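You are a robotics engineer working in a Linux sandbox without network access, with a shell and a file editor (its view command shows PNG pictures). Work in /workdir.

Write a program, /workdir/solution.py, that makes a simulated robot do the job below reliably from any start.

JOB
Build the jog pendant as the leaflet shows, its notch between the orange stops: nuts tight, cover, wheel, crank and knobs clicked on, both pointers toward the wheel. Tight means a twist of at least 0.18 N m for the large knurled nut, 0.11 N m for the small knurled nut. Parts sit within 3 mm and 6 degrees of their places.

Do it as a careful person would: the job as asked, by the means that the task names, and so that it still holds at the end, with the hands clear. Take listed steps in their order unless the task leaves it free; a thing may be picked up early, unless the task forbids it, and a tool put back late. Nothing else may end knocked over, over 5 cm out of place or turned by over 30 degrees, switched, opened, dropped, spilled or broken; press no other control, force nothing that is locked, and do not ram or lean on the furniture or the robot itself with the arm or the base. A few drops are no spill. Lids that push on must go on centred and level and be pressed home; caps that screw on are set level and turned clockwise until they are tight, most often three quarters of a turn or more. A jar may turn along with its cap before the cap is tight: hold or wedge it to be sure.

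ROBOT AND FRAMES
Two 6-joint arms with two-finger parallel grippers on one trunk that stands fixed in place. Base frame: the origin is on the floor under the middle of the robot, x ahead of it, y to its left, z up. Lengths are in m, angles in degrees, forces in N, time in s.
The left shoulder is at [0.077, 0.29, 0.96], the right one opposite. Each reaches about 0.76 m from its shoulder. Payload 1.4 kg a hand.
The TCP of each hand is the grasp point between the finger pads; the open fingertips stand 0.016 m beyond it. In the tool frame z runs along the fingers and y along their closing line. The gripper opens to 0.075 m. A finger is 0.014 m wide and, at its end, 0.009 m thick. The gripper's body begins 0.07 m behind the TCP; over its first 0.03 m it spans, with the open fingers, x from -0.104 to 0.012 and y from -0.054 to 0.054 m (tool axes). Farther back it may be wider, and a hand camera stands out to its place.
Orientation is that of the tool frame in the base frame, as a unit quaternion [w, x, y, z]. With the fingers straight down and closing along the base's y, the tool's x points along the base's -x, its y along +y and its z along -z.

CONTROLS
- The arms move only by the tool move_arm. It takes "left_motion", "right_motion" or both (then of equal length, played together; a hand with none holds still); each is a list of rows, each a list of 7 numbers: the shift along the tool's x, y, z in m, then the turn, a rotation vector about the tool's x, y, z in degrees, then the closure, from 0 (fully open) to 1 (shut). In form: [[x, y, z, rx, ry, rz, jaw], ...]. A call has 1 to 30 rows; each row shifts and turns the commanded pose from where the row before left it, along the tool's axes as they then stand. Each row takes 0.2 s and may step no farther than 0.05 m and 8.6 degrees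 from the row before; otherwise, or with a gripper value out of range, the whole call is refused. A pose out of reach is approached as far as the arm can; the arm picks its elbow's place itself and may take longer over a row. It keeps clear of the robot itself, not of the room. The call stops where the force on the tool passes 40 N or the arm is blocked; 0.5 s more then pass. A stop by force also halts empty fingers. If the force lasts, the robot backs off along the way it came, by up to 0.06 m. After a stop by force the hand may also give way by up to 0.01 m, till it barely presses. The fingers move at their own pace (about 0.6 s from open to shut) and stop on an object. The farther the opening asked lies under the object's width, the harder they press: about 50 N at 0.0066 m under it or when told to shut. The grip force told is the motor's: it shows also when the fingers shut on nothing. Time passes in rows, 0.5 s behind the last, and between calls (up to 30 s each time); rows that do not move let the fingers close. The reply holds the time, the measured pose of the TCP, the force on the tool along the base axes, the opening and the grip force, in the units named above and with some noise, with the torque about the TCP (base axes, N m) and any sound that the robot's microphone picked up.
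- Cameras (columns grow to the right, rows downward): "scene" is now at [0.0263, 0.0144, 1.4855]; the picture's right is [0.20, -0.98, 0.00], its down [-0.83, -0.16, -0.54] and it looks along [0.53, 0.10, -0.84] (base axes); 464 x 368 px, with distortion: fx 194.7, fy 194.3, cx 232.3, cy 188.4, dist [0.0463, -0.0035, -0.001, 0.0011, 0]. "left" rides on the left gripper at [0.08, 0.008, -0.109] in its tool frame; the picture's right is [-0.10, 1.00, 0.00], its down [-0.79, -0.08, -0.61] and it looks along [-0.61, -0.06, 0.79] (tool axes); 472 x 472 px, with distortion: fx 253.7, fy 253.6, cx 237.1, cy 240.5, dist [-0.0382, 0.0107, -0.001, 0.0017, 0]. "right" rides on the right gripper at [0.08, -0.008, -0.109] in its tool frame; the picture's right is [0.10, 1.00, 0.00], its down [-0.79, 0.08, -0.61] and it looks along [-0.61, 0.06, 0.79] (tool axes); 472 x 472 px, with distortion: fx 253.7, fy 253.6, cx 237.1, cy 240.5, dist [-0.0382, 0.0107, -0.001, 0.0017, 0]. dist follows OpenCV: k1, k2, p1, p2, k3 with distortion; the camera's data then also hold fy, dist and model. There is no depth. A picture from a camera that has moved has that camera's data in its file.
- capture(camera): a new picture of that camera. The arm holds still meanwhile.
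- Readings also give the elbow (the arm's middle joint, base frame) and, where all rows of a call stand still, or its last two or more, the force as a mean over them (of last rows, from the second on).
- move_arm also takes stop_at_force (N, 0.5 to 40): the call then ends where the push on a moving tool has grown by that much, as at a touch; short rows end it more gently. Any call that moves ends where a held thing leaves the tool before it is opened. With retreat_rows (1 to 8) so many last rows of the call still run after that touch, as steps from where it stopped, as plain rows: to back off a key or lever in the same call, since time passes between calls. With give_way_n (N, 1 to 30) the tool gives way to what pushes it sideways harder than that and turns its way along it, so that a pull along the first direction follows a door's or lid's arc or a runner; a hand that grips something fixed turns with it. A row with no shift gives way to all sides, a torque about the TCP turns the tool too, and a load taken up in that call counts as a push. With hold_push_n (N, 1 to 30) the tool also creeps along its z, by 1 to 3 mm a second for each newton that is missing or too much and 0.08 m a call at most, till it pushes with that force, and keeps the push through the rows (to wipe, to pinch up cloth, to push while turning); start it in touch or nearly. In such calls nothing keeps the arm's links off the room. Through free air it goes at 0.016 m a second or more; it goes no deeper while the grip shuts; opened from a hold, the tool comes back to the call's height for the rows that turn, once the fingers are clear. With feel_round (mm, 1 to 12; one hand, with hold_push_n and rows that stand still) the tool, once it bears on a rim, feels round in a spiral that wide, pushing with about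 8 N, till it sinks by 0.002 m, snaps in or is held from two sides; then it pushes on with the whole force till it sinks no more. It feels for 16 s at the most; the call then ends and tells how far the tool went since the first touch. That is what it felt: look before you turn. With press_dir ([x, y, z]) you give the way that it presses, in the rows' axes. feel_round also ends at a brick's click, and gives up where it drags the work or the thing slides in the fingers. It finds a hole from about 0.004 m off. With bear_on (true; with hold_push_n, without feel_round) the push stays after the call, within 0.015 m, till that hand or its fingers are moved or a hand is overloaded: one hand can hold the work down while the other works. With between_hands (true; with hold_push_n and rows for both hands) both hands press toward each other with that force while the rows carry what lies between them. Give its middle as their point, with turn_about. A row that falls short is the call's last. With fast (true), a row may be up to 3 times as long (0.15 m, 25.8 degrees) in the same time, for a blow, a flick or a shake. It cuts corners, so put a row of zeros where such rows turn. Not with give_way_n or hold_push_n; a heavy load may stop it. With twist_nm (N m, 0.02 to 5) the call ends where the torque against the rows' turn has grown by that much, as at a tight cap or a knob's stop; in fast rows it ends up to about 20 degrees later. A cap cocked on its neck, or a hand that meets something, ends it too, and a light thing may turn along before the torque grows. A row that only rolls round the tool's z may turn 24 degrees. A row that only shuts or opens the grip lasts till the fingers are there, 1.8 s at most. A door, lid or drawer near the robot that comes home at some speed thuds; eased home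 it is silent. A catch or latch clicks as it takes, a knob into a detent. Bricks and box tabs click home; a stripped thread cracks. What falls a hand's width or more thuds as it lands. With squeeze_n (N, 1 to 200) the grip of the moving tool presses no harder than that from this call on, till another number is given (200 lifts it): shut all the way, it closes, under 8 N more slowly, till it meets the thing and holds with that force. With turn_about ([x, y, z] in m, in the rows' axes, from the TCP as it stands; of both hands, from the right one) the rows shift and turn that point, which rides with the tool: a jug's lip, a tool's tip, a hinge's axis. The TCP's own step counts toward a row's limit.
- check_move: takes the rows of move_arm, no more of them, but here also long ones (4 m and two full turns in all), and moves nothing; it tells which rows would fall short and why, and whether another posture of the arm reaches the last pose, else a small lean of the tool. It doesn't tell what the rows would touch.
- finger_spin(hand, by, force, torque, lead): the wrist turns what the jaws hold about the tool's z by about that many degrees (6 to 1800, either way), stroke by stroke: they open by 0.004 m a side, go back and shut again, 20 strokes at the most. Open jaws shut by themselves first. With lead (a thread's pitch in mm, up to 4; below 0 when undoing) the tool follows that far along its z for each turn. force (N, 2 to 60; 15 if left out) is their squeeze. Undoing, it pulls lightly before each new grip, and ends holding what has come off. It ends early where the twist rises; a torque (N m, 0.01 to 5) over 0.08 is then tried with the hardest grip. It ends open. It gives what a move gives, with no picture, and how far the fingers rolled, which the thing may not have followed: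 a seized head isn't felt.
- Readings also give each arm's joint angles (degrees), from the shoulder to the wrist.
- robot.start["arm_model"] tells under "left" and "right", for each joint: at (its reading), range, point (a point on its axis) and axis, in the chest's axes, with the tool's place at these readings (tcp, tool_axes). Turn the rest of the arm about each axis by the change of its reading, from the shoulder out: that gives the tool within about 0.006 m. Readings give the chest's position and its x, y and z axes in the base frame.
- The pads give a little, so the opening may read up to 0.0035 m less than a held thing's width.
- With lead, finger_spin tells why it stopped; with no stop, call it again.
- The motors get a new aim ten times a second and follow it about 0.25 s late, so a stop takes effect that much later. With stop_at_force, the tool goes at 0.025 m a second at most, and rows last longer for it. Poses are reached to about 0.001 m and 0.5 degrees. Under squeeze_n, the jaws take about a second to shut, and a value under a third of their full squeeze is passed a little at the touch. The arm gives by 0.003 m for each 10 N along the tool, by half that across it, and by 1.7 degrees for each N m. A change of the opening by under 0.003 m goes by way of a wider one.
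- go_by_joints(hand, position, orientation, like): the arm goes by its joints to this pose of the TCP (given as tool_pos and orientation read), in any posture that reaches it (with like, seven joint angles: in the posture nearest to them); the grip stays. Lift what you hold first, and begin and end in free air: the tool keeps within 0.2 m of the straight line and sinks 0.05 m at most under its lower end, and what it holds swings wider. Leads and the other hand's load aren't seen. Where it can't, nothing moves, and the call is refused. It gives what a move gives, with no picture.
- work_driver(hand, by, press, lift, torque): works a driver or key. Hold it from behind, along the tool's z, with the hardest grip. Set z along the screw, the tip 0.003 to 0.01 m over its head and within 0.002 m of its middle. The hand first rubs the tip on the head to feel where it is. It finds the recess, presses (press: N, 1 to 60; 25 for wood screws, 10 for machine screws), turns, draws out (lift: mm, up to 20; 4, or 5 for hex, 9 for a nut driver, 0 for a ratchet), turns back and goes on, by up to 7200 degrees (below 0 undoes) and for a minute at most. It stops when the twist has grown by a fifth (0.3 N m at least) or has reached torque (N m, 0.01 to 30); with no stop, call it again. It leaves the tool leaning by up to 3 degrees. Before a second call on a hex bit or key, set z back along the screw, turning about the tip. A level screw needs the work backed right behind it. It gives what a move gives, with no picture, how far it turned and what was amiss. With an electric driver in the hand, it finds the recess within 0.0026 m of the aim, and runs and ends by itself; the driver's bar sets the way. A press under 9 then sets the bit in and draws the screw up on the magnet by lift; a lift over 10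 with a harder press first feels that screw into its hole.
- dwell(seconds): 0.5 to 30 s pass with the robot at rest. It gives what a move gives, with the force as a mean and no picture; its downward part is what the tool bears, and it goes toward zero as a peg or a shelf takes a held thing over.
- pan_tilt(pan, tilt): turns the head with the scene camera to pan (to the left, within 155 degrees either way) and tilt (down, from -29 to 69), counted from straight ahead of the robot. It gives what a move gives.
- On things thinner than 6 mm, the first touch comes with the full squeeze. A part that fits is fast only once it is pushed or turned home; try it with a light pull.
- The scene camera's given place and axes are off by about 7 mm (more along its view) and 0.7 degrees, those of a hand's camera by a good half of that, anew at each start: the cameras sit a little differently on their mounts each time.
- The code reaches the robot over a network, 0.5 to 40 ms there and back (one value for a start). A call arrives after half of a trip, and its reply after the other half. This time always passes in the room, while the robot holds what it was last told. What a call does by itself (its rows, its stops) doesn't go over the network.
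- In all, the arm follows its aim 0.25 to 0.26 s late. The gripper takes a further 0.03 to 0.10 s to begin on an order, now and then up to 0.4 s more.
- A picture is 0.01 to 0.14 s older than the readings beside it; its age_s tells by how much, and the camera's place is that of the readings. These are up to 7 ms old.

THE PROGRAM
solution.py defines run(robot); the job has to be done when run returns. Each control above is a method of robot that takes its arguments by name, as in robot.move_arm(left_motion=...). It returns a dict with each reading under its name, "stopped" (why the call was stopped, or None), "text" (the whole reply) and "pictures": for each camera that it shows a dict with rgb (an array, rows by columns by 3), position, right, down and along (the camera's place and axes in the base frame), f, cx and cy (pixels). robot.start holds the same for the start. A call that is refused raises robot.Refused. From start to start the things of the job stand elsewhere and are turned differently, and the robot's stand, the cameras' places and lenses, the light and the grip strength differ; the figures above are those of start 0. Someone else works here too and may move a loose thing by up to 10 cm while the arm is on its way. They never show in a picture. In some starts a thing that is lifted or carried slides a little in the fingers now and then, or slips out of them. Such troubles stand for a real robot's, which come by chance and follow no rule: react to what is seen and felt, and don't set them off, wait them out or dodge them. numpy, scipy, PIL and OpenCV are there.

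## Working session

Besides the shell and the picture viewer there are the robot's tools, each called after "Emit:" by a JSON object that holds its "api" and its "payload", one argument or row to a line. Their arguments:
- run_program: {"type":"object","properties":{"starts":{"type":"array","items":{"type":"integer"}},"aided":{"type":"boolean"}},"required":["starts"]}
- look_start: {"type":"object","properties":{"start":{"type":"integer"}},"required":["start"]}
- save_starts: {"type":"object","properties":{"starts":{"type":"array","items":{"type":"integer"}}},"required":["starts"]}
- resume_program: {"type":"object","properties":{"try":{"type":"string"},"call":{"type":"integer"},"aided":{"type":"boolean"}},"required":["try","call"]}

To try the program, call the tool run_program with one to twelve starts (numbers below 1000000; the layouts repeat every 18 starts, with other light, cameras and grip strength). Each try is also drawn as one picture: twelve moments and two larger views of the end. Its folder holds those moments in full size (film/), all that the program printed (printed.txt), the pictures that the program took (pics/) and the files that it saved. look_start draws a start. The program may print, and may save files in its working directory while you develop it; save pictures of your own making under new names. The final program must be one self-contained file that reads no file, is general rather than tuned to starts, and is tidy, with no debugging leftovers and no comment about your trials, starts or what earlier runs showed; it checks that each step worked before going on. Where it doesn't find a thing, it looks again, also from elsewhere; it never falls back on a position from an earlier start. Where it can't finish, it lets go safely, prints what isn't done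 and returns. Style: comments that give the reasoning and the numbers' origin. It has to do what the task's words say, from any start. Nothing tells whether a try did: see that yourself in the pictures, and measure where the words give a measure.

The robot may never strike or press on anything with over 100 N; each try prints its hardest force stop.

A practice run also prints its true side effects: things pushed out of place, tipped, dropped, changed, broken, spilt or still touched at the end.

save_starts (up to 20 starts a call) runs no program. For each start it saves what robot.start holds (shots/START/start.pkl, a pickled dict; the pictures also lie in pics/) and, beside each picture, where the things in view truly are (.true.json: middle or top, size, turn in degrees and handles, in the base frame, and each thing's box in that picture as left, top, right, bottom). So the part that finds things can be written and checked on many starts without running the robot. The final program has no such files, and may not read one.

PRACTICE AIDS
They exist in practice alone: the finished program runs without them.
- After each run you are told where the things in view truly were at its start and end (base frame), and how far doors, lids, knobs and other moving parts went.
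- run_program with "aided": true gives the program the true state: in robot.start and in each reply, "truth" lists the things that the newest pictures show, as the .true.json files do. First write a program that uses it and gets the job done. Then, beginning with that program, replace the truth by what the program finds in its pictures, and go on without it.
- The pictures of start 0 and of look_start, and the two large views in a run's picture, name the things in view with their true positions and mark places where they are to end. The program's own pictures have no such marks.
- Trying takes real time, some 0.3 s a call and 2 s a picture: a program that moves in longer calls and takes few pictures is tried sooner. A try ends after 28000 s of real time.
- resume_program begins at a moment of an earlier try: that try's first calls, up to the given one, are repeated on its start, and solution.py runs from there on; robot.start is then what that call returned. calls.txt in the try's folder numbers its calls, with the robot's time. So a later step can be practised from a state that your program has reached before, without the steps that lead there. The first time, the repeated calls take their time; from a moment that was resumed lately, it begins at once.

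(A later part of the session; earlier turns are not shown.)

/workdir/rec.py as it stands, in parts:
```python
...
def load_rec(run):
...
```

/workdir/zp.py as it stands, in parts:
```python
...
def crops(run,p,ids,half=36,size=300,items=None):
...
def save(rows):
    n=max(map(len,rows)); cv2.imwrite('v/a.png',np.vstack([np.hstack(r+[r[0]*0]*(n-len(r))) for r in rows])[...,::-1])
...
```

```bash
cd /workdir; cat src/f_bench.py src/z_dev.py t_roll.py t_job.py
```

```text
# ---------------------------------------------------------------------------
# The bench: what lies where, and moving over it.
# ---------------------------------------------------------------------------

EXTENT = (-220, -500), (350, 500)       # the part of the bench, round the cradle, that the arms can reach


class Bench:
    def __init__(self, robot):
        self.link = Link(robot)
        self.arms = [Arm(self.link, side) for side in ("left", "right")]
        self.cradle = Thing(CRADLE, pose())
        self.cradle.fixed = True
        self.things = [self.cradle]
        self.room = None        # a map of the distance from what is known to be free of walls and the leaflet
        self.mat = None         # the points of a grid at which the mat showed
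        self.edges = None       # its lowest and highest x and y
        self.last_goal = None   # the arm that moved last, and where to
        self.shunned = []       # such pairs that led to trouble, each with a cost

    def bodies(self, *but):
        return [thing.body for thing in self.things if thing not in but]

    def loose(self, kind):
        return [thing for thing in self.things if thing.kind.part is kind and not thing.fixed]

    def missing(self):
        return [kind for kind in LOOSE_KINDS
                for _ in range(kind.count - sum(thing.kind.part is kind for thing in self.things))]

    # --- Looking

    def look(self, arm):
        """A picture, with its camera's pose tied to the cradle where enough of that shows."""
        arm.drift = pose()
        view, tool, covariance = arm.view(), arm.tool(), arm.uncertainty()
        if arm.held:
            arm.held.T = tool @ arm.hold
        fixed = [thing for thing in self.things if thing.fixed]
        bodies, doubt = self.bodies(*fixed), np.sqrt(np.trace(covariance[:3, :3]))
        if len(view.edges([thing.body for thing in fixed], bodies)[0]) > 50:
            fit = locate([view], CRADLE.shape, [pose()], np.linalg.inv(covariance), 2 * doubt + 2, bodies, mean=pose(),
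                         search=10 if len(arm.sightings) < 6 else 5, riders=[thing.body for thing in fixed[1:]])
            if fit.quality > 0.44:
                view.anchored = True
                if not arm.held and all(np.abs(q - arm.joints()).max() > 8 for q, _, _ in arm.sightings):
                    arm.learn(inv(tool) @ fit.T, fit.information)
                view.cam = inv(fit.T) @ view.cam
                arm.drift = inv(fit.T) @ tool @ inv(arm.tool())
            dbg("look", arm.side, fit=fit, off=gap(view.cam @ inv(arm.mount), tool), quiet=True)
        dbg("look ", view=view, quiet=True)
        if arm.held:
            arm.held.T = arm.tool() @ arm.hold
        return view

    def vantage(self, arm, target, distance, turn=0.0, above=18.0, slant=0.0):
        """A pose from which the camera sees the target that many degrees above the fingers, or None.

        The hand leans by slant. As far as reach and room demand it, it leans otherwise, turns less, or keeps off
        the side of the bench.
        """
        sight = rot(Y * above) @ unit(Z * TIP - arm.mount[:3, 3])
        options = itertools.product((0, 10, 20, 30, 40), (1, 0.5, 0), (0, 30, 60, 90))
        for lean, share, aside in sorted(options, key=lambda option: abs(option[0] - slant) / 12 - 2 * option[1] + option[2] / 25):
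            R = hand_pose(Z, arm.bearing(target) + share * turn, lean)[:3, :3]
            tool = pose(target - Y * aside * np.sign(target[1]) - R @ (distance * sight + arm.mount[:3, 3]), R)
            if self.overshoot(tool, arm.opening()) < 0 and self.misgivings(arm, tool) < 5 and \
                    self.clearance(self.hand(arm, tool)) > 15 and arm.solve(tool, bend=42) is not None:
                return tool
        return None

    def look_at(self, arm, target, distance, turns, **manner):
        views, last = [], None
        for turn in turns:
            tool = self.vantage(arm, target, distance, turn, **manner)
            if tool is not None and (last is None or np.linalg.norm(gap(tool, last)) > 10):
                self.travel(arm, tool)
                views.append(self.look(arm))
                last = tool
        return views

    def find_cradle(self):
        """Make the cradle the origin. The hands start a good 0.2 m over the bench, and the head looks at it."""
        head = told_camera(self.link.state["pictures"]["scene"])
        for arm in self.arms:
            start = arm.tool()
            aim = apply(head, Z * (start[2, 3] - 220 - head[2, 3]) / head[2, 2])
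            for x, y in ((-150, 0), (-270, 0), (-200, 130), (-200, -130), (-50, 0)):
                lookouts = [hand_pose((aim[0] + x - 2 * lean, aim[1] + y, start[2, 3]), 0, lean) for lean in (0, 15, 30)]
                for lookout in [T for T in lookouts if arm.solve(T) is not None][:1]:
                    self.clear_way(arm)
                    arm.move(lookout)
                    fit = find_cradle(arm.view())
                    dbg("cradle", fit.quality, fit.T[:3, 3], tilt_of(fit.T))
                    if fit.quality > 0.4:
                        seen = inv(arm.tool()) @ fit.T
                        for each in self.arms:
                            each.base = inv(pose(fit.T[:3, 3], yaw=yaw_of(fit.T)))
                        arm.learn(seen, fit.information)
                        return
        raise Trouble("the cradle was not found")

    def calibrate(self, arm):
        """Learn the arm's errors from views of the cradle, and return these."""
        views, outward = [], 1 if arm.side == "left" else -1
        for x, distance, turn in ((0, 330, 0), (-20, 270, 0), (20, 260, -45), (0, 250, 45), (-30, 230, 90), (50, 230, 0)):
            tool = self.vantage(arm, X * x, distance, outward * turn)
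            if tool is None:
                continue
            self.travel(arm, tool)
            if not views:
                arm.measure_mount()
            if not arm.sightings:
                fit = find_cradle(arm.view())
                if fit.quality < 0.4:
                    continue
                arm.learn(inv(arm.tool()) @ fit.T, fit.information)
            views.append(self.look(arm))
        if len(arm.sightings) < 3:
            raise Trouble(f"the {arm.side} hand's camera did not get a good sight of the cradle")
        return views

    def note_mat(self, views):
        """Where the mat shows, the bench is free of walls and the leaflet; so is the floor between it and the robot."""
        plan = Plan(views, *EXTENT)
        region, (x, y) = plan.mat_region(), np.moveaxis(plan.grid, -1, 0)
        self.mat = plan.grid[::6, ::6][region[::6, ::6]]
        self.edges = plan.grid[region].min(axis=0), plan.grid[region].max(axis=0)
        free = np.maximum.accumulate(region[::-1])[::-1]
        free |= (x < x[region].min()) & (y < self.arms[0].shoulder[1] + 90)
        self.room = cv2.distanceTransform(np.uint8(~free), cv2.DIST_L2, 5) * Plan.CELL

    def outside(self, points):
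        """How far the points lie outside the free room, seen from above."""
        cells = np.clip((points[..., :2] - EXTENT[0]) / Plan.CELL, 0, np.array(self.room.shape) - 1).astype(int)
        return self.room[cells[..., 0], cells[..., 1]]

    def survey(self, shift=(0, 0), turn=0.0, floors=(0,)):
        """Look over the whole mat, each arm over its own side, and take stock."""
        views = []
        for arm, side in zip(self.arms, (1, -1)):
            if len(arm.sightings) < 3:
                views += self.calibrate(arm)
                self.note_mat(views)
            for x, y in ((150, 60), (-30, 90), (-30, 210), (150, 190), (140, 310), (-30, 320)):
                views += self.look_at(arm, vec(x + shift[0], side * y + shift[1], 0), 260, [turn - side * 15])
                if y > 150:
                    self.note_mat(views)
        self.take_stock(views, *EXTENT, floors)

    def take_stock(self, views, low, high, floors=(0,)):
        """Forget the things that the views show to be gone, and add the missing ones that they show."""
        for thing in [thing for thing in self.things if not thing.fixed and not any(a.held is thing for a in self.arms)]:
            bodies = self.bodies(thing)
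            good = best_views(views, thing.kind, thing.T, bodies, 2, least=0.6)
            if good and not locate(good, thing.kind.shape, [thing.T], PROPPED, 6, bodies).plausible:
                dbg("gone", thing.kind.name, thing.middle)
                self.things.remove(thing)
        if self.missing() and views:
            plan = Plan(views, low, high)
            # Things may overhang the mat's edge, but those on the leaflet beyond it are only drawings.
            plan.region = (self.outside(plan.grid) < 25) & (plan.grid[..., 0] > self.edges[0][0] - 30)
            found = identify(plan, self.missing(), self.things, floors)
            self.things += found
            dbg("found", *[f"{t.kind.name[-5:]} {t.quality:.2f}" for t in found], "| missing", *[k.name for k in self.missing()])

    # --- Keeping clear

    def hand(self, arm, tool):
        """Points on the gripper and on what it holds, were the tool there."""
        points = hand_points(arm.opening())
        if arm.held:
            points = np.vstack([points, apply(arm.hold, arm.held.kind.skin)])
        return apply(tool, points)

    def clearance(self, points, *but):
        """How far the points stay from the things, up to 30 mm."""
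        least, low = 30.0, points[points[:, 2] < 130]
        for thing in self.things:
            if thing not in but and not any(arm.held is thing for arm in self.arms):
                local = (low - thing.T[:3, 3]) @ thing.T[:3, :3]
                local = local[((local > thing.kind.shape.low - least) & (local < thing.kind.shape.high + least)).all(axis=1)]
                if len(local):
                    least = min(least, thing.kind.shape.distance(local).min())
        return least

    def overshoot(self, tool, opening):
        """How far the hand and wrist would stand out of the room they are allowed."""
        if self.room is None:
            return -1.0
        points = apply(tool, np.vstack([BULK, finger_points(round(opening))]))
        # The leaflet leans back; but the tray of the machine to the right, which is 140 mm higher than
        # the bench, begins within 30 mm of the mat.
        allowed = np.minimum(15 + 0.25 * points[:, 2], 60)
        right = points[:, 1] < self.edges[0][1]
        allowed[right] = np.where(points[right, 2] < 165, 20, np.where(points[right, 0] < 50, 200, 20))
        # The wall is 65 mm left of the mat, and the wrist's motors stand out by 85 mm toward it.
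        wall = max(points[:, 1].max(), apply(tool, WRIST)[1] + 80) - (self.edges[1][1] + 45)
        return max((self.outside(points) - allowed).max(), wall)

    def misgivings(self, arm, tool):
        """The cost of working where, and as, this arm has met trouble before."""
        return sum(cost for other, T, cost in self.shunned if other is arm and
                   np.linalg.norm(gap(T, tool)[:2]) < 20 + cost and np.linalg.norm(gap(T, tool)[3:]) < 8 + cost / 2)

    def clear_way(self, arm):
        """Park the other arm, high up before its shoulder."""
        for other in self.arms:
            if other is not arm:
                self.park(other)

    def park(self, arm):
        other_side = 0 if arm.side == "left" else -40
        rest = arm.base @ hand_pose(arm.pivots[0] + arm.errors[6:] + (170, other_side, 30))
        if np.linalg.norm(arm.tool()[:3, 3] - rest[:3, 3]) > 40:
            if arm.sightings:
                self.travel(arm, rest, alone=False)
            else:
                arm.move(rest)

    def open_to(self, arm, opening):
        """Give the empty fingers this opening, after rising as far as they need to move freely."""
        swept = np.vstack([finger_points(round(span)) for span in np.linspace(arm.opening(), opening, 8)])
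        rise = next((up for up in range(0, 80, 10) if self.clearance(apply(shifted(arm.tool(), Z * up), swept)) > 6), 80)
        if rise:
            arm.move(arm.within_reach(shifted(arm.tool(), Z * rise))[0])
        arm.jaws(opening, squeeze_n=200)

    def raised(self, arm, tool, level, inward):
        """The pose lifted till hand and load are at that level and drawn off the bench's sides, with its joint angles."""
        sideways = np.clip(tool[1, 3], inward - 360, 360 - inward) - tool[1, 3] if inward else 0
        up, bend = max(0.0, level - self.hand(arm, tool)[:, 2].min()), min(44, arm.within_reach(tool)[1][2] - 1)
        return arm.within_reach(shifted(tool, vec(0, sideways, up)), bend=bend)

    def travel(self, arm, goal, alone=True):
        """Up, over and down to the goal, no higher than needed: what slips out then falls least."""
        if alone:
            self.clear_way(arm)
        start, options, self.last_goal = arm.tool(), [], (arm, goal)
        limit = max(0, *[self.overshoot(T, arm.opening()) for T in (start, goal)]) + 5
        for level, inward in itertools.product((20, 35, 50, 70, 90, 120, 175), (0, 110)):
            try:
                ends, q = zip(*[self.raised(arm, T, level, inward) for T in (start, goal)])
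                above = [self.raised(arm, T, level, 0)[0] for T in (start, goal)]
            except Trouble:
                continue
            way = [pose(ends[0][:3, 3] + t * (ends[1] - ends[0])[:3, 3], arm.model(q[0] + t * (q[1] - q[0]))[0][:3, :3])
                   for t in np.linspace(0, 1, int(np.linalg.norm(gap(*ends)) / 12) + 2)]
            way += [nudged(a, gap(b, a) * t) for a, b in zip(above, ends) for t in (0, 0.25, 0.5, 0.75) if inward]
            fault = max(max(12 - self.clearance(self.hand(arm, T)), self.overshoot(T, arm.opening()) - limit) for T in way)
            options.append((fault, [above[0], *ends, above[1], goal]))
            if fault < 0:
                break
        if not options:
            raise Trouble(f"the {arm.side} arm finds no way to {np.round(goal[:3, 3])}")
        stops = min(options, key=lambda option: option[0])[1]
        for last, T in zip([start] + stops, stops):
            if np.linalg.norm(gap(T, last)) > 1:
                arm.move(T, pace=28.0 if arm.held else 40.0)


# ======================= DEV ONLY =======================
import pickle as _pickle, time as _time, traceback as _tb
class _Rec:
    def __init__(s,robot):
        s._r=robot; s.start=robot.start; s.Refused=robot.Refused; s.log=[('start',{},s._strip(robot.start))]; s.n=0; s.npic=0; s.truth={}
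    def _strip(s,r):
        r=dict(r)
        if 'pictures' in r: r['pictures']={c:{k:v for k,v in p.items() if k!='rgb'} for c,p in r['pictures'].items()}
        return r
    def __getattr__(s,name):
        def f(**k):
            if s.t>CAP: raise RuntimeError('time cap')
            r=getattr(s._r,name)(**k); s.log.append((name,k,s._strip(r))); s.n+=1
            if name=='capture': s.npic+=1; r['pictures'][k['camera']]['index']=s.npic
            if 'time_s' in r: s.t=r['time_s']
            extra=[l for l in r.get('text','').split('\n') if not l.startswith(('time_s','left_','right_','chest','head','left joints','right joints','stops so far')) and l.strip()]
            if extra and name!='capture': dbg('  >>',name,*extra,quiet=True)
            return r
        return f
    t=0
REC=None; MARKS=[]; LINES=[]; VIEWS={}
_view_init=View.__init__
def _vi(s,picture,cam,gripper):
    _view_init(s,picture,cam,gripper); s.index=picture.get('index')
View.__init__=_vi
def _fmt(a):
    if isinstance(a,(float,np.floating)): return '%.2f'%a
    if isinstance(a,np.ndarray): return '['+' '.join('%.1f'%x for x in a.ravel())+']'
    return str(a)
def dbg(*a,quiet=False,view=None,show=(),fit=None,**k):
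    line=' '.join(_fmt(x) for x in a)+''.join(f' {n}={_fmt(x)}' for n,x in k.items())
    if fit is not None: line+=' q=%.2f n=%d'%(fit.quality,fit.count)
    if view is not None:
        line+=f' #{view.index}'
        VIEWS[view.index]=dict(cam=view.cam,gripper=[T for _,T in view.gripper],things=[(t.kind.name,t.T.copy()) for t in BENCH[0].things] if BENCH else [])
    if REC is not None: line='%4d %4.0fs '%(REC.n+N0,REC.t)+line
    LINES.append(line)
    if not quiet and LOUD: print(line)
CAP=3500; BENCH=[]; N0=0; LOUD=False
def _kind(name): return [k for p in LOOSE_KINDS+[CRADLE] for k in [p]+p.falls+list(UPSIDE_DOWN.values()) if k.name==name][0]
def _state(b):
    ix=lambda t:None if t is None else b.things.index(t)
    return dict(n=REC.n+N0,things=[{**t.__dict__,'kind':t.kind.name} for t in b.things],
        arms=[{**{k:v for k,v in a.__dict__.items() if k!='link'},'held':ix(a.held)} for a in b.arms],
        bench={k:v for k,v in b.__dict__.items() if k not in('link','arms','things','cradle','seated','last_goal','shunned','nuts','last_seen')},seated={k:ix(t) for k,t in getattr(b,'seated',{}).items()},clicks=b.link.snaps-b.link.pops,state={k:v for k,v in b.link.state.items() if k not in('pictures','truth')})
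CHECK={}
def checkpoint(b,name):
    CHECK[name]=_pickle.loads(_pickle.dumps(_state(b))); dbg('CHECKPOINT',name)
def restore(cls,robot,st):
    global N0
    N0=st['n']; b=cls.__new__(cls); b.link=Link(robot); b.link.state={**st['state'],**b.link.state}; b.__dict__.update(st['bench']); b.things=[]; b.last_goal=None; b.shunned=[]; b.last_seen={}; b.link.snaps=st.get('clicks',0); b.__dict__.setdefault('nuts',{}); b.__dict__.setdefault('facing',Z); b.__dict__.setdefault('tight',set())
    for d in st['things']:
        t=Thing(_kind(d['kind']),d['T']); t.__dict__.update({**d,'kind':t.kind}); b.things.append(t)
    b.cradle=b.things[0]; b.arms=[]; b.seated={k:b.things[i] for k,i in st['seated'].items()}
    for d in st['arms']:
        a=Arm.__new__(Arm); a.__dict__.update(d); a.link=b.link; a.held=None if d['held'] is None else b.things[d['held']]; b.arms.append(a)
    BENCH[:]=[b]; return b
def dev_run(robot,main):
    global REC
    REC=_Rec(robot); np.set_printoptions(precision=2,suppress=True,linewidth=200); t0=_time.time(); c0=_time.process_time()
    try: main(REC)
    except Exception: LINES.append(_tb.format_exc()); print(_tb.format_exc().strip().split("\n")[-1][:200])
    _pickle.dump(dict(n0=N0,log=REC.log,marks=MARKS,views=VIEWS,check=CHECK),open('rec.pkl','wb')); open('log.txt','w').write('\n'.join(LINES)+'\n')
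    print('real %.0f cpu %.0f'%(_time.time()-t0,_time.process_time()-c0))
def tr(b,*names):
    o=[]; T=b.link.state.get('truth',[]); c=[t for t in T if 'cradle' in t['name']]
    if c: tr.c=np.array(c[0]['centre'])*(1000,1000,0)+(0,0,740)
    for t in T:
        if any(n in t['name'] for n in names) and t['centre'][2]>.765 and hasattr(tr,'c'): o+=[t['name'][-5:],(np.array(t['centre'])*1000-tr.c).round(),wrap(t['yaw']+90),t['tilt']]
    return ' '.join(_fmt(x) for x in o).replace('.00','').replace('.0 ',' ').replace('.0]',']')
TN={KNOB:'selector knob',SWITCH:'rotary switch',SMALL_NUT:'small knurled nut',LARGE_NUT:'large knurled nut',ENCODER:'round encoder'}
def tilts(job,kind): return [t['tilt'] for t in job.link.state['truth'] if t['name']==TN[kind]]
def refind(job,kind):
    job.search(kind,job.last_seen.pop(kind,None))
    fallen=[t for t in job.loose(kind) if t.kind.roll]
    say('  found',[t.kind.name[-11:] for t in job.loose(kind)],tilts(job,kind))
    if fallen and job.inspect(fallen[0],job.nearer_arm(fallen[0].middle+Y*-40)): return fallen[0]
OUT=[]
def say(*a): dbg('SAY',*a)
def topple(job,kind,rng,roll=90):
    thing=job.fetch(kind)
    if job.neighbours(thing)[0]: return
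    P=Planner(job,thing); slack,kind.slack=kind.slack,30
    e=P.best(P.free_places(job.arms[0]),30,60,True,roll); kind.slack=slack
    if e is None: return say('no topple',kind.name)
    job.shift(thing,e); thing.T=pose(e.goal[:3,3]*(1,1,0)); job.park(e.arm); job.lose(thing); job.facing=e.goal[:3,2]
    return refind(job,kind)
def main(robot):
    job=Job(robot); BENCH[:]=[job]; job.find_cradle(); job.survey()
    rng=np.random.default_rng(int(abs(job.arms[0].errors[0])*1000))
    for kind in (SWITCH,KNOB,(SMALL_NUT,LARGE_NUT)[rng.integers(2)],ENCODER):
        try:
            say('==',kind.name); thing=topple(job,kind,rng)
            if thing and rng.random()<0.5:
                P=Planner(job,thing); y=rng.integers(12)*30
                e=P.best([(c,T) for c,T in P.free_places(job.arms[0]) if abs(wrap(yaw_of(T)-y))<50],30,20,True)
                if e:
                    job.shift(thing,e); job.facing=(e.goal@thing.kind.stance)[:3,2]; job.park(e.arm); job.lose(thing); say('turned'); thing=refind(job,kind)
            if thing and kind is KNOB and thing.kind.turn: thing.T=thing.T@pose(yaw=180)
            for k in range(6):
                if not thing: break
                try: ok=job.roll_over(thing)
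                except Trouble as t: say('TROUBLE',t); job.let_go(); ok=True
                if not ok: say('no roll'); break
                thing=refind(job,kind)
            print(kind.name,k,tilts(job,kind))
        except Trouble as t:
            say('TROUBLE',t); print(kind.name,str(t)[:60])
            with contextlib.suppress(Trouble): job.let_go()
CAP=1700
def run(robot): dev_run(robot,main)
_run=run
def run(robot): dev_run(robot,_run)
```

```bash
cd /workdir; cat zp.py dev.py q33.py | head -150; cat src/d_view.py
```

```text
# zoomed raw crops round a point: crops(run, point, ids)
from dev import *
def crops(run,p,ids,half=36,size=300,items=None):
    R=load_rec(run); ims=[]
    for i in ids:
        v=getview(R,i); u=v.pixels(np.array([p],float))[0].astype(int); u=np.clip(u,half,471-half)
        im=cv2.resize(gam(v.rgb,0.7)[u[1]-half:u[1]+half,u[0]-half:u[0]+half],(size,size),interpolation=cv2.INTER_CUBIC); s=size/2/half
        for it in items or []:
            for q in v.edges([it])[1]: cv2.circle(im,tuple(np.round(((q-u+half+.5)*s-.5)*8).astype(int)),8,(255,0,255),-1,cv2.LINE_AA,3)
        ims.append(np.ascontiguousarray(im[::-1,::-1]))
    return ims
def save(rows):
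    n=max(map(len,rows)); cv2.imwrite('v/a.png',np.vstack([np.hstack(r+[r[0]*0]*(n-len(r))) for r in rows])[...,::-1])
if __name__=='__main__':
    save([crops('031_start30',(30,-205,8),[44,46,47,48,49],24,260),crops('031_start30',(-28,228,17),[120,122,123,124,125],44,260),crops('031_start31',(-38,269,10),[151,153,154,155,156],40,260),crops('031_start31',(-38,-287,12),[68,70,71,72,73],26,260),crops('031_start31',(0,-188,4),[168,170,171,172,173],26,260)])
from rec import *
from sheet import sheet,gam
import glob as _g
for f in sorted(_g.glob('/workdir/src/[a-y]*_*.py')): exec(open(f).read())
NAMES={'back shell':SHELL,'circuit board':BOARD,'rotary switch':SWITCH,'round encoder':ENCODER,'cable gland':GLAND,'front cover':COVER,'scale ring':RING,'small knurled nut':SMALL_NUT,'large knurled nut':LARGE_NUT,'hand wheel':WHEEL,'selector knob':KNOB,'crank handle':CRANK,'board rest':REST,'ring peg':PEG,'crank block':BLOCK,'assembly cradle':CRADLE}
def truth_T(t,C=np.eye(4)):
    k=NAMES[t['name']]; T=pose(np.array(t['centre'])*1000,yaw=t['yaw']+90)
    c=k.shape.corners; T=T@pose(-(c.min(0)*[1,1,0]+c.max(0))/2)
    return inv(C)@T
def draw(v,items,scale=2,g=0.6,bodies=()):
    im=cv2.resize(gam(v.rgb,g),None,fx=scale,fy=scale,interpolation=cv2.INTER_CUBIC)
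    for it in items:
        _,uv,_=v.edges([it[:2]],bodies)
        for u in uv: cv2.circle(im,tuple(np.round(((u+.5)*scale-.5)*8).astype(int)),5,it[2] if len(it)>2 else (255,0,255),-1,cv2.LINE_AA,3)
    return im[::-1,::-1]
def mkview(R,m,C):
    p=R['pic'](m[1]); v=View(p,inv(C)@m[2],[(s,inv(m[3])@T) for s,T in fingers_at(m[4])+[(PALM,pose())]]); v.rgb=p['rgb']; v.hand=m[5]; return v
def dbg(*a,**k): pass
KN={k.name:k for p in LOOSE_KINDS+[CRADLE] for k in [p]+p.falls+list(UPSIDE_DOWN.values())}
def getview(R,i):
    d=R['views'][i]; p=R['pic'](i); v=View(p,d['cam'],list(zip([FINGERS[-1],FINGERS[1],PALM],d['gripper']))); v.rgb=p['rgb']; v.index=i
    v.things=[(KN[n].shape,T) for n,T in d['things']]; v.named=d['things']; return v
def show(run,ids,cols=3,crop=None,scale=1,edges=True,g=0.6):
    R=load_rec(run) if isinstance(run,str) else run; ims=[]
    for i in ids:
        if i in R['views']:
            v=getview(R,i); im=cv2.resize(gam(v.rgb,g),None,fx=scale,fy=scale,interpolation=cv2.INTER_CUBIC)
            for k,it in enumerate(v.things if edges else []):
                _,uv,_=v.edges([it],v.things[:k]+v.things[k+1:])
                for u in uv: cv2.circle(im,tuple(np.round(((u+.5)*scale-.5)*8).astype(int)),4,(255,0,255) if k else (0,200,255),-1,cv2.LINE_AA,3)
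        else: im=cv2.resize(gam(R['pic'](i)['rgb'],g),None,fx=scale,fy=scale,interpolation=cv2.INTER_CUBIC)
        if crop: im=im[int(crop[1]*scale):int(crop[3]*scale),int(crop[0]*scale):int(crop[2]*scale)]
        im=np.ascontiguousarray(im[::-1,::-1]); cv2.putText(im,str(i),(4,16),0,.55,(255,255,0),2); ims.append(im)
    sheet(ims,min(cols,len(ims)))
# identify on the drop-test pictures
from dev import *
import time,re,sys
def dbg(*a,**k):
    if a[0]=='  candidate' and a[2]>.3: OUT.append('%s %.2f %s'%(a[1].replace(' tipped by','').replace(' degrees',''),a[2],a[3].round()))
for run in ('031_start27','031_start30','031_start31'):
    R=load_rec(run)
    for line in open('runs/%s/log.txt'%run):
        m=re.search(r'DROP (.*) (tilt|move) \S+ \S+ (\d+) \[(.*?)\] (\S+) \[(.*)\]',line)
        if not m: continue
        kind=KN[m[1]]; p=np.array(m[4].split(),float); ids=eval(m[6])
        if not kind.falls: continue
        for n in (1,3):
            views=[getview(R,i) for i in ids[:n]]
            known=[Thing(KN[nm],T) for nm,T in views[0].named]
            OUT=[]; t0=time.time()
            import dev; dev.dbg=dbg
            found=identify(Plan(views,p[:2]-170,p[:2]+170),[kind],known)
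            print(run[-2:],m[1],'tilt',m[3],p,'n',n,'%.1fs'%(time.time()-t0),'|',' | '.join(OUT[:4]))


# ---------------------------------------------------------------------------
# Pictures, and fitting shapes to their edges.
# ---------------------------------------------------------------------------

# Ranges of log brightness, greenness and warmth against the mat's, which takes out light and colour cast.
COLOURS = {
    "mat": ((-0.7, 0.4), (-0.035, 0.05), (-0.08, 0.08)),
    "black": ((-9, -0.65), (-0.2, -0.05), (-0.2, 0.15)),
    "slate": ((-0.95, -0.25), (-0.16, -0.07), (-0.06, 0.03)),
    "grey": ((-0.7, 0.0), (-0.16, -0.07), (-0.06, 0.03)),
    "metal": ((-0.75, 9), (-0.18, -0.07), (-0.1, 0.16)),
    "mirror": ((-2.2, 9), (-0.18, -0.07), (-0.1, 0.18)),
    "pale": ((0.05, 9), (-0.18, -0.05), (-0.4, 0.2)),
    "green": ((-9, -0.2), (0.12, 9), (-0.6, 0.1)),
    "navy": ((-9, -0.35), (-0.2, 0.05), (-9, -0.35)),
    "blue": ((-0.45, 0.4), (-0.2, 0.1), (-9, -0.45)),
    "brass": ((-1.2, 9), (-0.06, 0.2), (0.25, 1.1)),
    "orange": ((-1.2, 0.4), (-0.35, 0.05), (0.9, 9)),
    "red": ((-9, 0.2), (-9, -0.22), (0.3, 9)),
}
COLOUR_SOFTNESS = (0.2, 0.03, 0.08)


def distinctness(slope, level):
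    """Relative contrast, saturating, so that faint edges on black count and glints do not dominate."""
    contrast = np.maximum(slope - 1.2, 0) / (level + 25)     # 1.2 grey levels a pixel is grain
    return contrast / (contrast + 0.08)


def sample(image, uv):
    return cv2.remap(image, np.float32(uv), None, cv2.INTER_LINEAR, borderMode=cv2.BORDER_REPLICATE)


class View:
    """A hand camera's picture, with the best known pose of the camera and of the gripper before it."""

    def __init__(self, picture, cam, gripper):
        self.f = vec(picture["f"], picture.get("fy", picture["f"]))
        self.centre = vec(picture["cx"], picture["cy"])
        self.dist = vec(*picture.get("dist", [0] * 5))
        self.image = cv2.GaussianBlur(picture["rgb"].astype(np.float32), (0, 0), 0.6)
        self.size = vec(*self.image.shape[1::-1])
        self.cam = cam
        self.gripper = gripper      # (shape, pose in the camera's frame), the two fingers first
        self.colours = {}
        self.anchored = False       # whether cam comes from the cradle in this very picture

    def slack(self, point):
        """Pixels by which it may disagree with another there: the arm's readings are only good to 2 mm."""
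        return np.clip(np.linalg.norm(point[:2]) / 50 - 1.5, 0.3, 2.5) if self.anchored else 2.5

    @property
    def eye(self):
        return self.cam[:3, 3]

    def pixels(self, points):
        p = (points - self.eye) @ self.cam[:3, :3]
        depth = np.maximum(p[..., 2], 1.0)
        x, y = p[..., 0] / depth, p[..., 1] / depth
        r2 = np.minimum(x * x + y * y, 4.0)
        k1, k2, p1, p2, k3 = self.dist
        gain = 1 + r2 * (k1 + r2 * (k2 + r2 * k3))
        return self.centre + self.f * np.stack([x * gain + 2 * p1 * x * y + p2 * (r2 + 2 * x * x),
                                                y * gain + 2 * p2 * x * y + p1 * (r2 + 2 * y * y)], -1)

    def rays(self, uv):
        flat = cv2.undistortPoints(np.float64((uv - self.centre) / self.f)[:, None], np.eye(3), self.dist)[:, 0]
        return np.c_[flat, np.ones(len(flat))] @ self.cam[:3, :3].T

    def clear(self):
        """1 where the gripper leaves the view free."""
        clear = np.ones(self.image.shape[:2], np.uint8)
        for shape, T in self.gripper:
            for corners in shape.hulls:
                outline = cv2.convexHull(self.pixels(apply(self.cam @ T, corners)).astype(np.int32))
                cv2.fillConvexPoly(clear, outline, 0)
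        return cv2.erode(clear, np.ones((7, 7)))

    def tone(self):
        """Each pixel's log brightness, greenness and warmth, less the mat's."""
        r, g, b = np.moveaxis(np.log(self.image + 4), -1, 0)
        tone = np.stack([np.log(self.image.mean(axis=-1) + 1), g - (r + b) / 2, r - b], -1)
        # The fingers are a known grey, which tells roughly how the mat must look; then the mat tells it itself.
        backs = [apply(self.cam @ T, [(5.8, side * (0.5 - z / 6), z) for z in range(-45, -10, 3)])
                 for side, (_, T) in zip((-1, 1), self.gripper)]
        mat = np.median(sample(tone, self.pixels(np.array(backs))).reshape(-1, 3), axis=0) + (1.1, 0.08, -0.04)
        pixels = tone[::3, ::3][self.clear[::3, ::3] > 0]
        for window in ((0.7, 0.045, 0.09), (0.5, 0.03, 0.04)):
            near = (np.abs(pixels - mat) < window).all(axis=1)
            if near.sum() > 300:
                mat = np.median(pixels[near], axis=0)
        return np.float16(tone - mat)

    def colour(self, name):
        """How well each pixel fits the named colour (0 to 255)."""
        if name not in self.colours:
            low, high = np.float32(COLOURS[name]).T
            if self.eye[2] < 185:       # this close, the hand shades what lies between the fingers
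                low[0] -= 0.8
            outside = np.maximum(np.maximum(low - self.tone, self.tone - high), 0) / np.float32(COLOUR_SOFTNESS)
            self.colours[name] = np.uint8(255 * np.clip(1 - outside, 0, 1).prod(axis=-1))
        return self.colours[name]

    def edge_maps(self):
        """For each of eight directions, how distinct an edge runs within about a pixel (0 to 255)."""
        gx, gy = (cv2.Sobel(self.image, cv2.CV_32F, *d) / 8 for d in ((1, 0), (0, 1)))
        xx, xy, yy = (gx * gx).sum(2), (gx * gy).sum(2), (gy * gy).sum(2)
        strength = distinctness(np.sqrt(xx + yy), self.image.mean(axis=2))
        maps = []
        for angle in np.arange(8) * np.pi / 8:
            c, s = float(np.cos(angle)), float(np.sin(angle))
            aligned = (c * c * xx + 2 * c * s * xy + s * s * yy) / (xx + yy + 1e-6)
            maps.append(cv2.blur(strength * np.square(np.square(aligned)), (3, 3)))
        return np.uint8(255 * np.array(maps))

    def sees(self, points, bodies=(), own=(), gripper=True):
        """Which points are in the picture and hidden by neither gripper, bodies nor their own shapes."""
        uv = self.pixels(points)
        seen = ((uv > 3) & (uv < self.size - 4)).all(axis=1)
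        if not seen.any():
            return seen
        # The gripper is grown a little, since an edge next to its outline is blurred into that.
        screens = [(s, T, -0.08) for s, T in own] + [(s, T, -0.25) for s, T in bodies]
        if gripper and not sample(self.clear, uv[None, seen]).all():
            screens += [(s, self.cam @ T, 0.8) for s, T in self.gripper]
        for shape, T, grow in screens:
            seen[seen] = ~shape.hides((points[seen] - T[:3, 3]) @ T[:3, :3], (self.eye - T[:3, 3]) @ T[:3, :3], grow)
        return seen

    def edges(self, own, bodies=(), gripper=True):
        """The visible edge points of the (shape, pose) pairs in own, their pixels and normals."""
        points, tangents = [], []
        for shape, T in own:
            p, t = shape.edges_from((self.eye - T[:3, 3]) @ T[:3, :3])
            points.append(apply(T, p))
            tangents.append(t @ T[:3, :3].T)
        points, tangents = np.vstack(points), np.vstack(tangents)
        side_on = np.abs((tangents * unit(points - self.eye)).sum(axis=1)) < 0.98
        keep = side_on & self.sees(points, bodies, own, gripper)
        points, tangents = points[keep], tangents[keep]
        uv = self.pixels(points)
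        along = unit(self.pixels(points + 0.1 * tangents) - uv + 1e-12)
        return points, uv, along[:, ::-1] * (-1, 1)

    def steps(self, uv, normals, reach):
        """Where the picture has a step along each normal, and how distinct it is (0 to 1)."""
        offsets = np.arange(-reach - 1, reach + 1.01, 0.5)
        across = uv[:, None] + offsets[None, :, None] * normals[:, None]
        left, middle, right = (sample(self.image, across + k * (normals[:, ::-1] * (1, -1))[:, None])
                               for k in (-1.2, 0, 1.2))
        profile = (left + middle + right) / 3
        slope = np.linalg.norm(profile[:, 2:] - profile[:, :-2], axis=2)
        a, b, c = slope[:, :-2], slope[:, 1:-1], slope[:, 2:]
        peak = (b >= a) & (b > c)
        at = offsets[2:-2] + 0.25 * peak * (a - c) / np.minimum(a - 2 * b + c, -1e-6)
        askew = np.linalg.norm(right - left, axis=2)[:, 2:-2] / 2.4 / (b + 1e-6)     # the step runs another way
        return at, peak * distinctness(b, profile[:, 2:-2].mean(axis=2)) / (1 + (askew / 0.5) ** 4)


def spread(*sd, axes=None):
    """The information matrix of a pose with these standard deviations along and about the axes."""
    R = np.kron(np.eye(2), np.eye(3) if axes is None else axes[:3, :3])
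    return R @ np.diag(1 / np.square(sd)) @ R.T


class Fit:
    """A fitted pose T, the share of its edges that were found, and the pictures' information on it."""

    def __init__(self, T, support=0.0, count=0, information=np.zeros((6, 6))):
        self.T, self.support, self.count, self.information = T, support, count, information
        self.quality = 0.0      # the support, less what the colours and other things say against it
        self.slip = 0.0         # how far the pictures had to be shifted to agree

    @property
    def plausible(self):
        """Good enough for a thing that is expected there; seen at a glancing angle, its colours may not show."""
        return self.quality > 0.26 or self.support > 0.45


def fit_edges(views, members, T, prior, bodies=(), reach=4.0, mean=None, gripper=True):
    """Move the rigid group of (shape, pose in the group) from T until its edges lie on the pictures'.

    Each edge point is drawn to the steps near it, within a range that shrinks from reach to a pixel.
    The prior (an information matrix) ties the pose to mean, which is T unless given. The pose is that
    in the first view; the others may shift by their slack.
    """
    mean, slips = T if mean is None else mean, np.zeros((len(views), 2))
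    if len(members) == 1 and members[0][0].round:
        prior = prior + 1e4 * np.outer(*[np.r_[0, 0, 0, T[:3, 2]]] * 2)
    slacks = np.array([max(view.slack(T[:3, 3]), views[0].slack(T[:3, 3])) for view in views])
    for search in [reach / 2 ** k for k in range(4) if reach / 2 ** k > 3] + [3.0]:
        tracks = []
        for k, view in enumerate(views):
            points, uv, normals = view.edges([(s, T @ M) for s, M in members], bodies, gripper)
            if len(points) >= 6:
                pull = np.column_stack([((view.pixels(points + 0.01 * e) - uv) * normals).sum(1) / 0.01
                                        for e in (X, Y, Z)])
                tracks.append((k, apply(inv(T), points), uv + slips[k], normals, pull,
                               *view.steps(uv + slips[k], normals, search)))
        if not tracks:
            return Fit(T)
        for sigma in np.geomspace(search / 2, max(0.7, search / 4), 5):
            H, g, found, slip_steps = np.zeros((6, 6)), np.zeros(6), [], []
            for k, local, uv, normals, pull, at, strength in tracks:
                points = apply(T, local)
                off = at - ((views[k].pixels(points) + slips[k] - uv) * normals).sum(1)[:, None]
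                share = strength * np.exp(-0.5 * (off / sigma) ** 2)
                total = share.sum(1)
                found.append(total / (total + 0.25))
                # Neighbouring points err together, so each counts for 2 px rather than its own 0.4.
                J = np.c_[pull, np.radians(cross(points - T[:3, 3], pull)), normals]
                A, b = (J.T * found[-1]) @ J, J.T @ (found[-1] * (share * off).sum(1) / (total + 1e-9))
                stiffness = 1 / slacks[k] ** 2 if k else 1e6
                give = np.linalg.inv(A[6:, 6:] + stiffness * np.eye(2))
                slip_steps.append((k, give @ (b[6:] - stiffness * slips[k]), give @ A[6:, :6]))
                H += A[:6, :6] - A[:6, 6:] @ slip_steps[-1][2]
                g += b[:6] - A[:6, 6:] @ slip_steps[-1][1]
            step = np.linalg.solve(H + prior, g - prior @ gap(T, mean))
            T = nudged(T, step)
            for k, own, coupled in slip_steps:
                slips[k] += own - coupled @ step
    found = np.concatenate(found)
    fit = Fit(T, found.sum() / (len(found) + 4), len(found), H)
    fit.slip = np.square(slips / np.maximum(slacks, 2)[:, None]).sum()
    return fit
```

```bash
cd /workdir; ls runs | tail -20; grep -n "SAY\|inspect\|relay\|TROUBLE\|roll \|grip " runs/032_start30/log.txt | cut -c1-170 | head -70
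```

```text
028_start9
029_start1
029_start12
029_start15
029_start3
029_start4
029_start8
030_start22
030_start23
030_start24
030_start31
030_start32
030_start35
031_start27
031_start29
031_start30
031_start31
032_start27
032_start30
032_start31
108:  76  102s SAY == rotary switch
113:  83  144s inspect rotary switch 0.54 [0.5 0.6 -0.7 -0.2 -0.4 0.5] tilt 0.06 [77.8 188.3 19.8] #37
114:  83  144s SAY no topple rotary switch
115:  83  144s SAY == knob
120:  88  156s inspect knob 0.59 [0.0 -0.3 0.6 -0.1 -0.1 -3.8] tilt 0.21 [162.2 -95.6 8.0] #39
122:  88  156s relay knob left 8.96 [78.2 78.2 8.6] -38.94 lean 40.00 tilt 63.64
152: 108  186s grip 19.00 19.80
173: 124  214s SAY   found ['knob', ' 90 degrees'] [90, 0]
178: 128  221s inspect knob tipped by 90 degrees 0.38 [3.7 -1.0 -0.1 -0.1 -0.1 93.2] tilt 0.10 [84.7 89.0 9.5] #53
179: 128  221s roll knob tipped by 90 degrees 17.67
180: 128  221s relay knob tipped by 90 degrees left 7.59 [110.0 220.0 0.0] 108.81 lean 0.00 tilt 0.00
185: 132  237s SAY TROUBLE the knob tipped by 90 degrees is no longer where it was
186: 134  240s SAY   found ['knob', ' 90 degrees'] [90, 0]
191: 140  250s inspect knob tipped by 90 degrees 0.39 [0.1 -0.1 -0.0 -0.3 0.1 179.6] tilt 0.11 [84.8 88.9 9.4] #56
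192: 140  250s roll knob tipped by 90 degrees None
193: 140  250s relay knob tipped by 90 degrees left 6.46 [110.0 220.0 0.0] 78.40 lean 0.00 tilt 0.00
224: 161  284s grip 14.70 19.80
225: 162  284s SAY TROUBLE the fingers did not get the knob tipped by 90 degrees properly
226: 164  287s SAY   found ['knob', ' 90 degrees'] [90, 0]
231: 169  294s inspect knob tipped by 90 degrees 0.36 [1.8 -1.2 -0.6 -0.1 -0.4 4.4] tilt 0.15 [84.7 87.0 9.5] #66
232: 169  294s roll knob tipped by 90 degrees None
233: 169  294s relay knob tipped by 90 degrees left 6.78 [110.0 220.0 0.0] 78.94 lean 0.00 tilt 0.00
269: 190  328s grip 14.60 19.80
270: 191  330s SAY TROUBLE the fingers did not get the knob tipped by 90 degrees properly
271: 193  332s SAY   found ['knob', ' 90 degrees'] [90, 0]
276: 198  341s inspect knob tipped by 90 degrees 0.41 [2.3 -0.5 -1.1 -0.1 -0.3 3.9] tilt 0.11 [84.7 86.1 9.6] #77
277: 198  341s roll knob tipped by 90 degrees None
278: 198  341s relay knob tipped by 90 degrees left 7.21 [110.0 220.0 0.0] 76.97 lean 10.00 tilt 0.00
324: 225  381s grip 14.50 19.80
325: 226  382s SAY TROUBLE the fingers did not get the knob tipped by 90 degrees properly
326: 228  384s SAY   found ['knob', ' 90 degrees'] [90, 0]
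331: 234  393s inspect knob tipped by 90 degrees 0.37 [1.1 -1.7 -0.7 -0.0 -0.0 9.2] tilt 0.07 [84.4 86.4 9.8] #91
332: 234  393s roll knob tipped by 90 degrees None
333: 234  393s relay knob tipped by 90 degrees left 6.92 [110.0 220.0 0.0] 80.37 lean 0.00 tilt 0.00
373: 258  430s grip 14.60 19.80
374: 259  432s SAY TROUBLE the fingers did not get the knob tipped by 90 degrees properly
375: 261  433s SAY   found ['knob', ' 90 degrees'] [90, 0]
380: 266  441s inspect knob tipped by 90 degrees 0.36 [1.9 0.2 -1.9 -0.1 -0.2 4.2] tilt 0.08 [83.9 86.0 9.0] #103
381: 266  441s roll knob tipped by 90 degrees None
382: 266  441s relay knob tipped by 90 degrees left 7.39 [110.0 220.0 0.0] 75.99 lean 0.00 tilt 0.00
418: 287  476s grip 14.70 19.80
419: 288  477s SAY TROUBLE the fingers did not get the knob tipped by 90 degrees properly
420: 290  479s SAY   found ['knob', ' 90 degrees'] [90, 0]
425: 297  491s inspect knob tipped by 90 degrees 0.40 [1.0 0.3 -0.8 -0.1 -0.2 5.9] tilt 0.07 [82.8 86.0 9.6] #114
426: 297  491s SAY == large nut
433: 305  507s inspect large nut 0.49 [-0.3 1.6 0.9 0.0 -0.1 0.0] tilt 0.05 [5.6 -230.4 4.4] #116
434: 305  507s SAY == encoder
438: 311  519s inspect encoder 0.49 [-0.7 2.5 -2.4 -0.3 0.8 0.0] tilt 0.75 [19.9 289.7 22.0] #119
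439: 311  519s relay encoder left 4.47 [-31.0 285.6 16.7] -86.12 lean 40.00 tilt 70.00
454: 324  540s grip 34.00 35
469: 341  566s SAY   found ['118 degrees'] [118]
473: 345  573s inspect encoder tipped by 118 degrees 0.43 [-3.1 1.4 0.7 0.0 0.1 -1.2] tilt 0.05 [-11.2 277.1 20.3] #130
474: 345  573s roll encoder tipped by 118 degrees None
475: 345  573s relay encoder tipped by 118 degrees left 20.23 [95.0 250.0 0.0] -100.29 lean 0.00 tilt 0.00
493: 360  600s grip 34.30 35
511: 376  629s SAY   found ['118 degrees'] [118]
515: 380  636s inspect encoder tipped by 118 degrees 0.43 [0.1 -0.3 -0.3 -0.1 0.0 -0.2] tilt 0.03 [96.3 251.4 19.7] #142
516: 380  636s roll encoder tipped by 118 degrees None
517: 380  636s relay encoder tipped by 118 degrees left 11.01 [95.0 250.0 0.0] 139.38 lean 0.00 tilt 0.00
535: 395  662s grip 34.30 35
581: 421  710s SAY   found ['118 degrees'] [119]
585: 425  739s inspect encoder tipped by 118 degrees 0.46 [0.0 -0.2 2.7 -2.2 -1.9 -1.2] tilt 2.52 [93.6 250.4 22.6] #158
586: 425  739s roll encoder tipped by 118 degrees 11.81
587: 425  739s relay encoder tipped by 118 degrees left 11.81 [80.0 284.5 15.0] 90.00 lean 50.00 tilt 80.00
609: 440  762s grip 33.90 35
642: 460  799s SAY   found ['encoder'] [0]
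```

```bash
cd /workdir; cat > q35.py <<'E'
from zp import *
R=load_rec('032_start30'); print(sorted(i for i in R['views'] if 50<i<70))
rows=[crops('032_start30',(84.7,88,9),[51,52,53,54,55,56],22,230),crops('032_start30',(84.7,88,9),[57,58,59,60,61,62],34,230),crops('032_start27',(145,114,9),[45,46,47,48,49,50],22,230),crops('032_start27',(145,114,9),[51,52,53,54,55,56],26,230)]
save(rows)
E
python3 q35.py; grep -n "SAY\|inspect\|relay\|TROUBLE\|roll \|grip " runs/032_start27/log.txt | cut -c1-170 | head -24
```

```text
[51, 52, 53, 54, 55, 56, 57, 58, 59, 60, 61, 62, 63, 64, 65, 66, 67, 68, 69]
103:  67   87s SAY == rotary switch
106:  74  128s inspect rotary switch 0.58 [0.2 2.2 0.1 0.2 0.1 1.2] tilt 0.30 [208.6 223.3 20.9] #34
107:  74  128s SAY no topple rotary switch
108:  74  128s SAY == knob
113:  80  143s inspect knob 0.63 [0.2 -0.5 1.0 -0.2 -0.1 -2.0] tilt 0.18 [150.9 -87.3 8.2] #36
115:  80  143s relay knob left 6.78 [131.4 21.3 9.0] 29.36 lean 20.00 tilt 70.00
135:  94  170s grip 19.10 19.80
159: 110  196s SAY   found ['knob', '180 degrees'] [90, 0]
164: 114  202s inspect knob tipped by 180 degrees 0.34 [-0.4 -2.7 -1.7 -0.0 -0.0 -0.0] tilt 0.07 [119.4 18.9 6.3] #47
165: 114  202s relay knob tipped by 180 degrees left 3.61 [140.0 115.0 0.0] 120.00 lean 10.00 tilt 0.00
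182: 125  222s grip 19.30 19.80
192: 141  250s SAY turned
205: 143  253s SAY   found ['knob', ' 90 degrees'] [90, 0]
209: 148  263s inspect knob tipped by 90 degrees 0.38 [0.7 4.9 0.3 0.0 -0.2 -171.7] tilt 0.15 [145.2 114.1 9.1] #57
210: 148  263s roll knob tipped by 90 degrees 12.75
211: 148  263s relay knob tipped by 90 degrees left 12.75 [147.9 185.5 7.3] -30.00 lean 20.00 tilt 70.00
216: 152  276s SAY TROUBLE the knob tipped by 90 degrees is no longer where it was
217: 154  278s SAY   found ['knob', ' 90 degrees'] [90, 0]
221: 159  286s inspect knob tipped by 90 degrees 0.01 [-8.7 10.7 0.7 -0.1 -0.1 106.5] tilt 0.01 [136.6 124.8 9.8] #60
222: 159  286s SAY == small nut
226: 166  301s inspect small nut 0.54 [-0.9 0.5 0.5 0.1 -0.1 0.0] tilt 0.04 [117.9 -268.2 3.7] #62
227: 166  301s relay small nut left 7.19 [140.0 96.4 10.5] 168.83 lean 40.00 tilt 70.00
258: 194  348s grip 0.10 22.30
259: 195  349s SAY TROUBLE the fingers did not get the small nut properly
```

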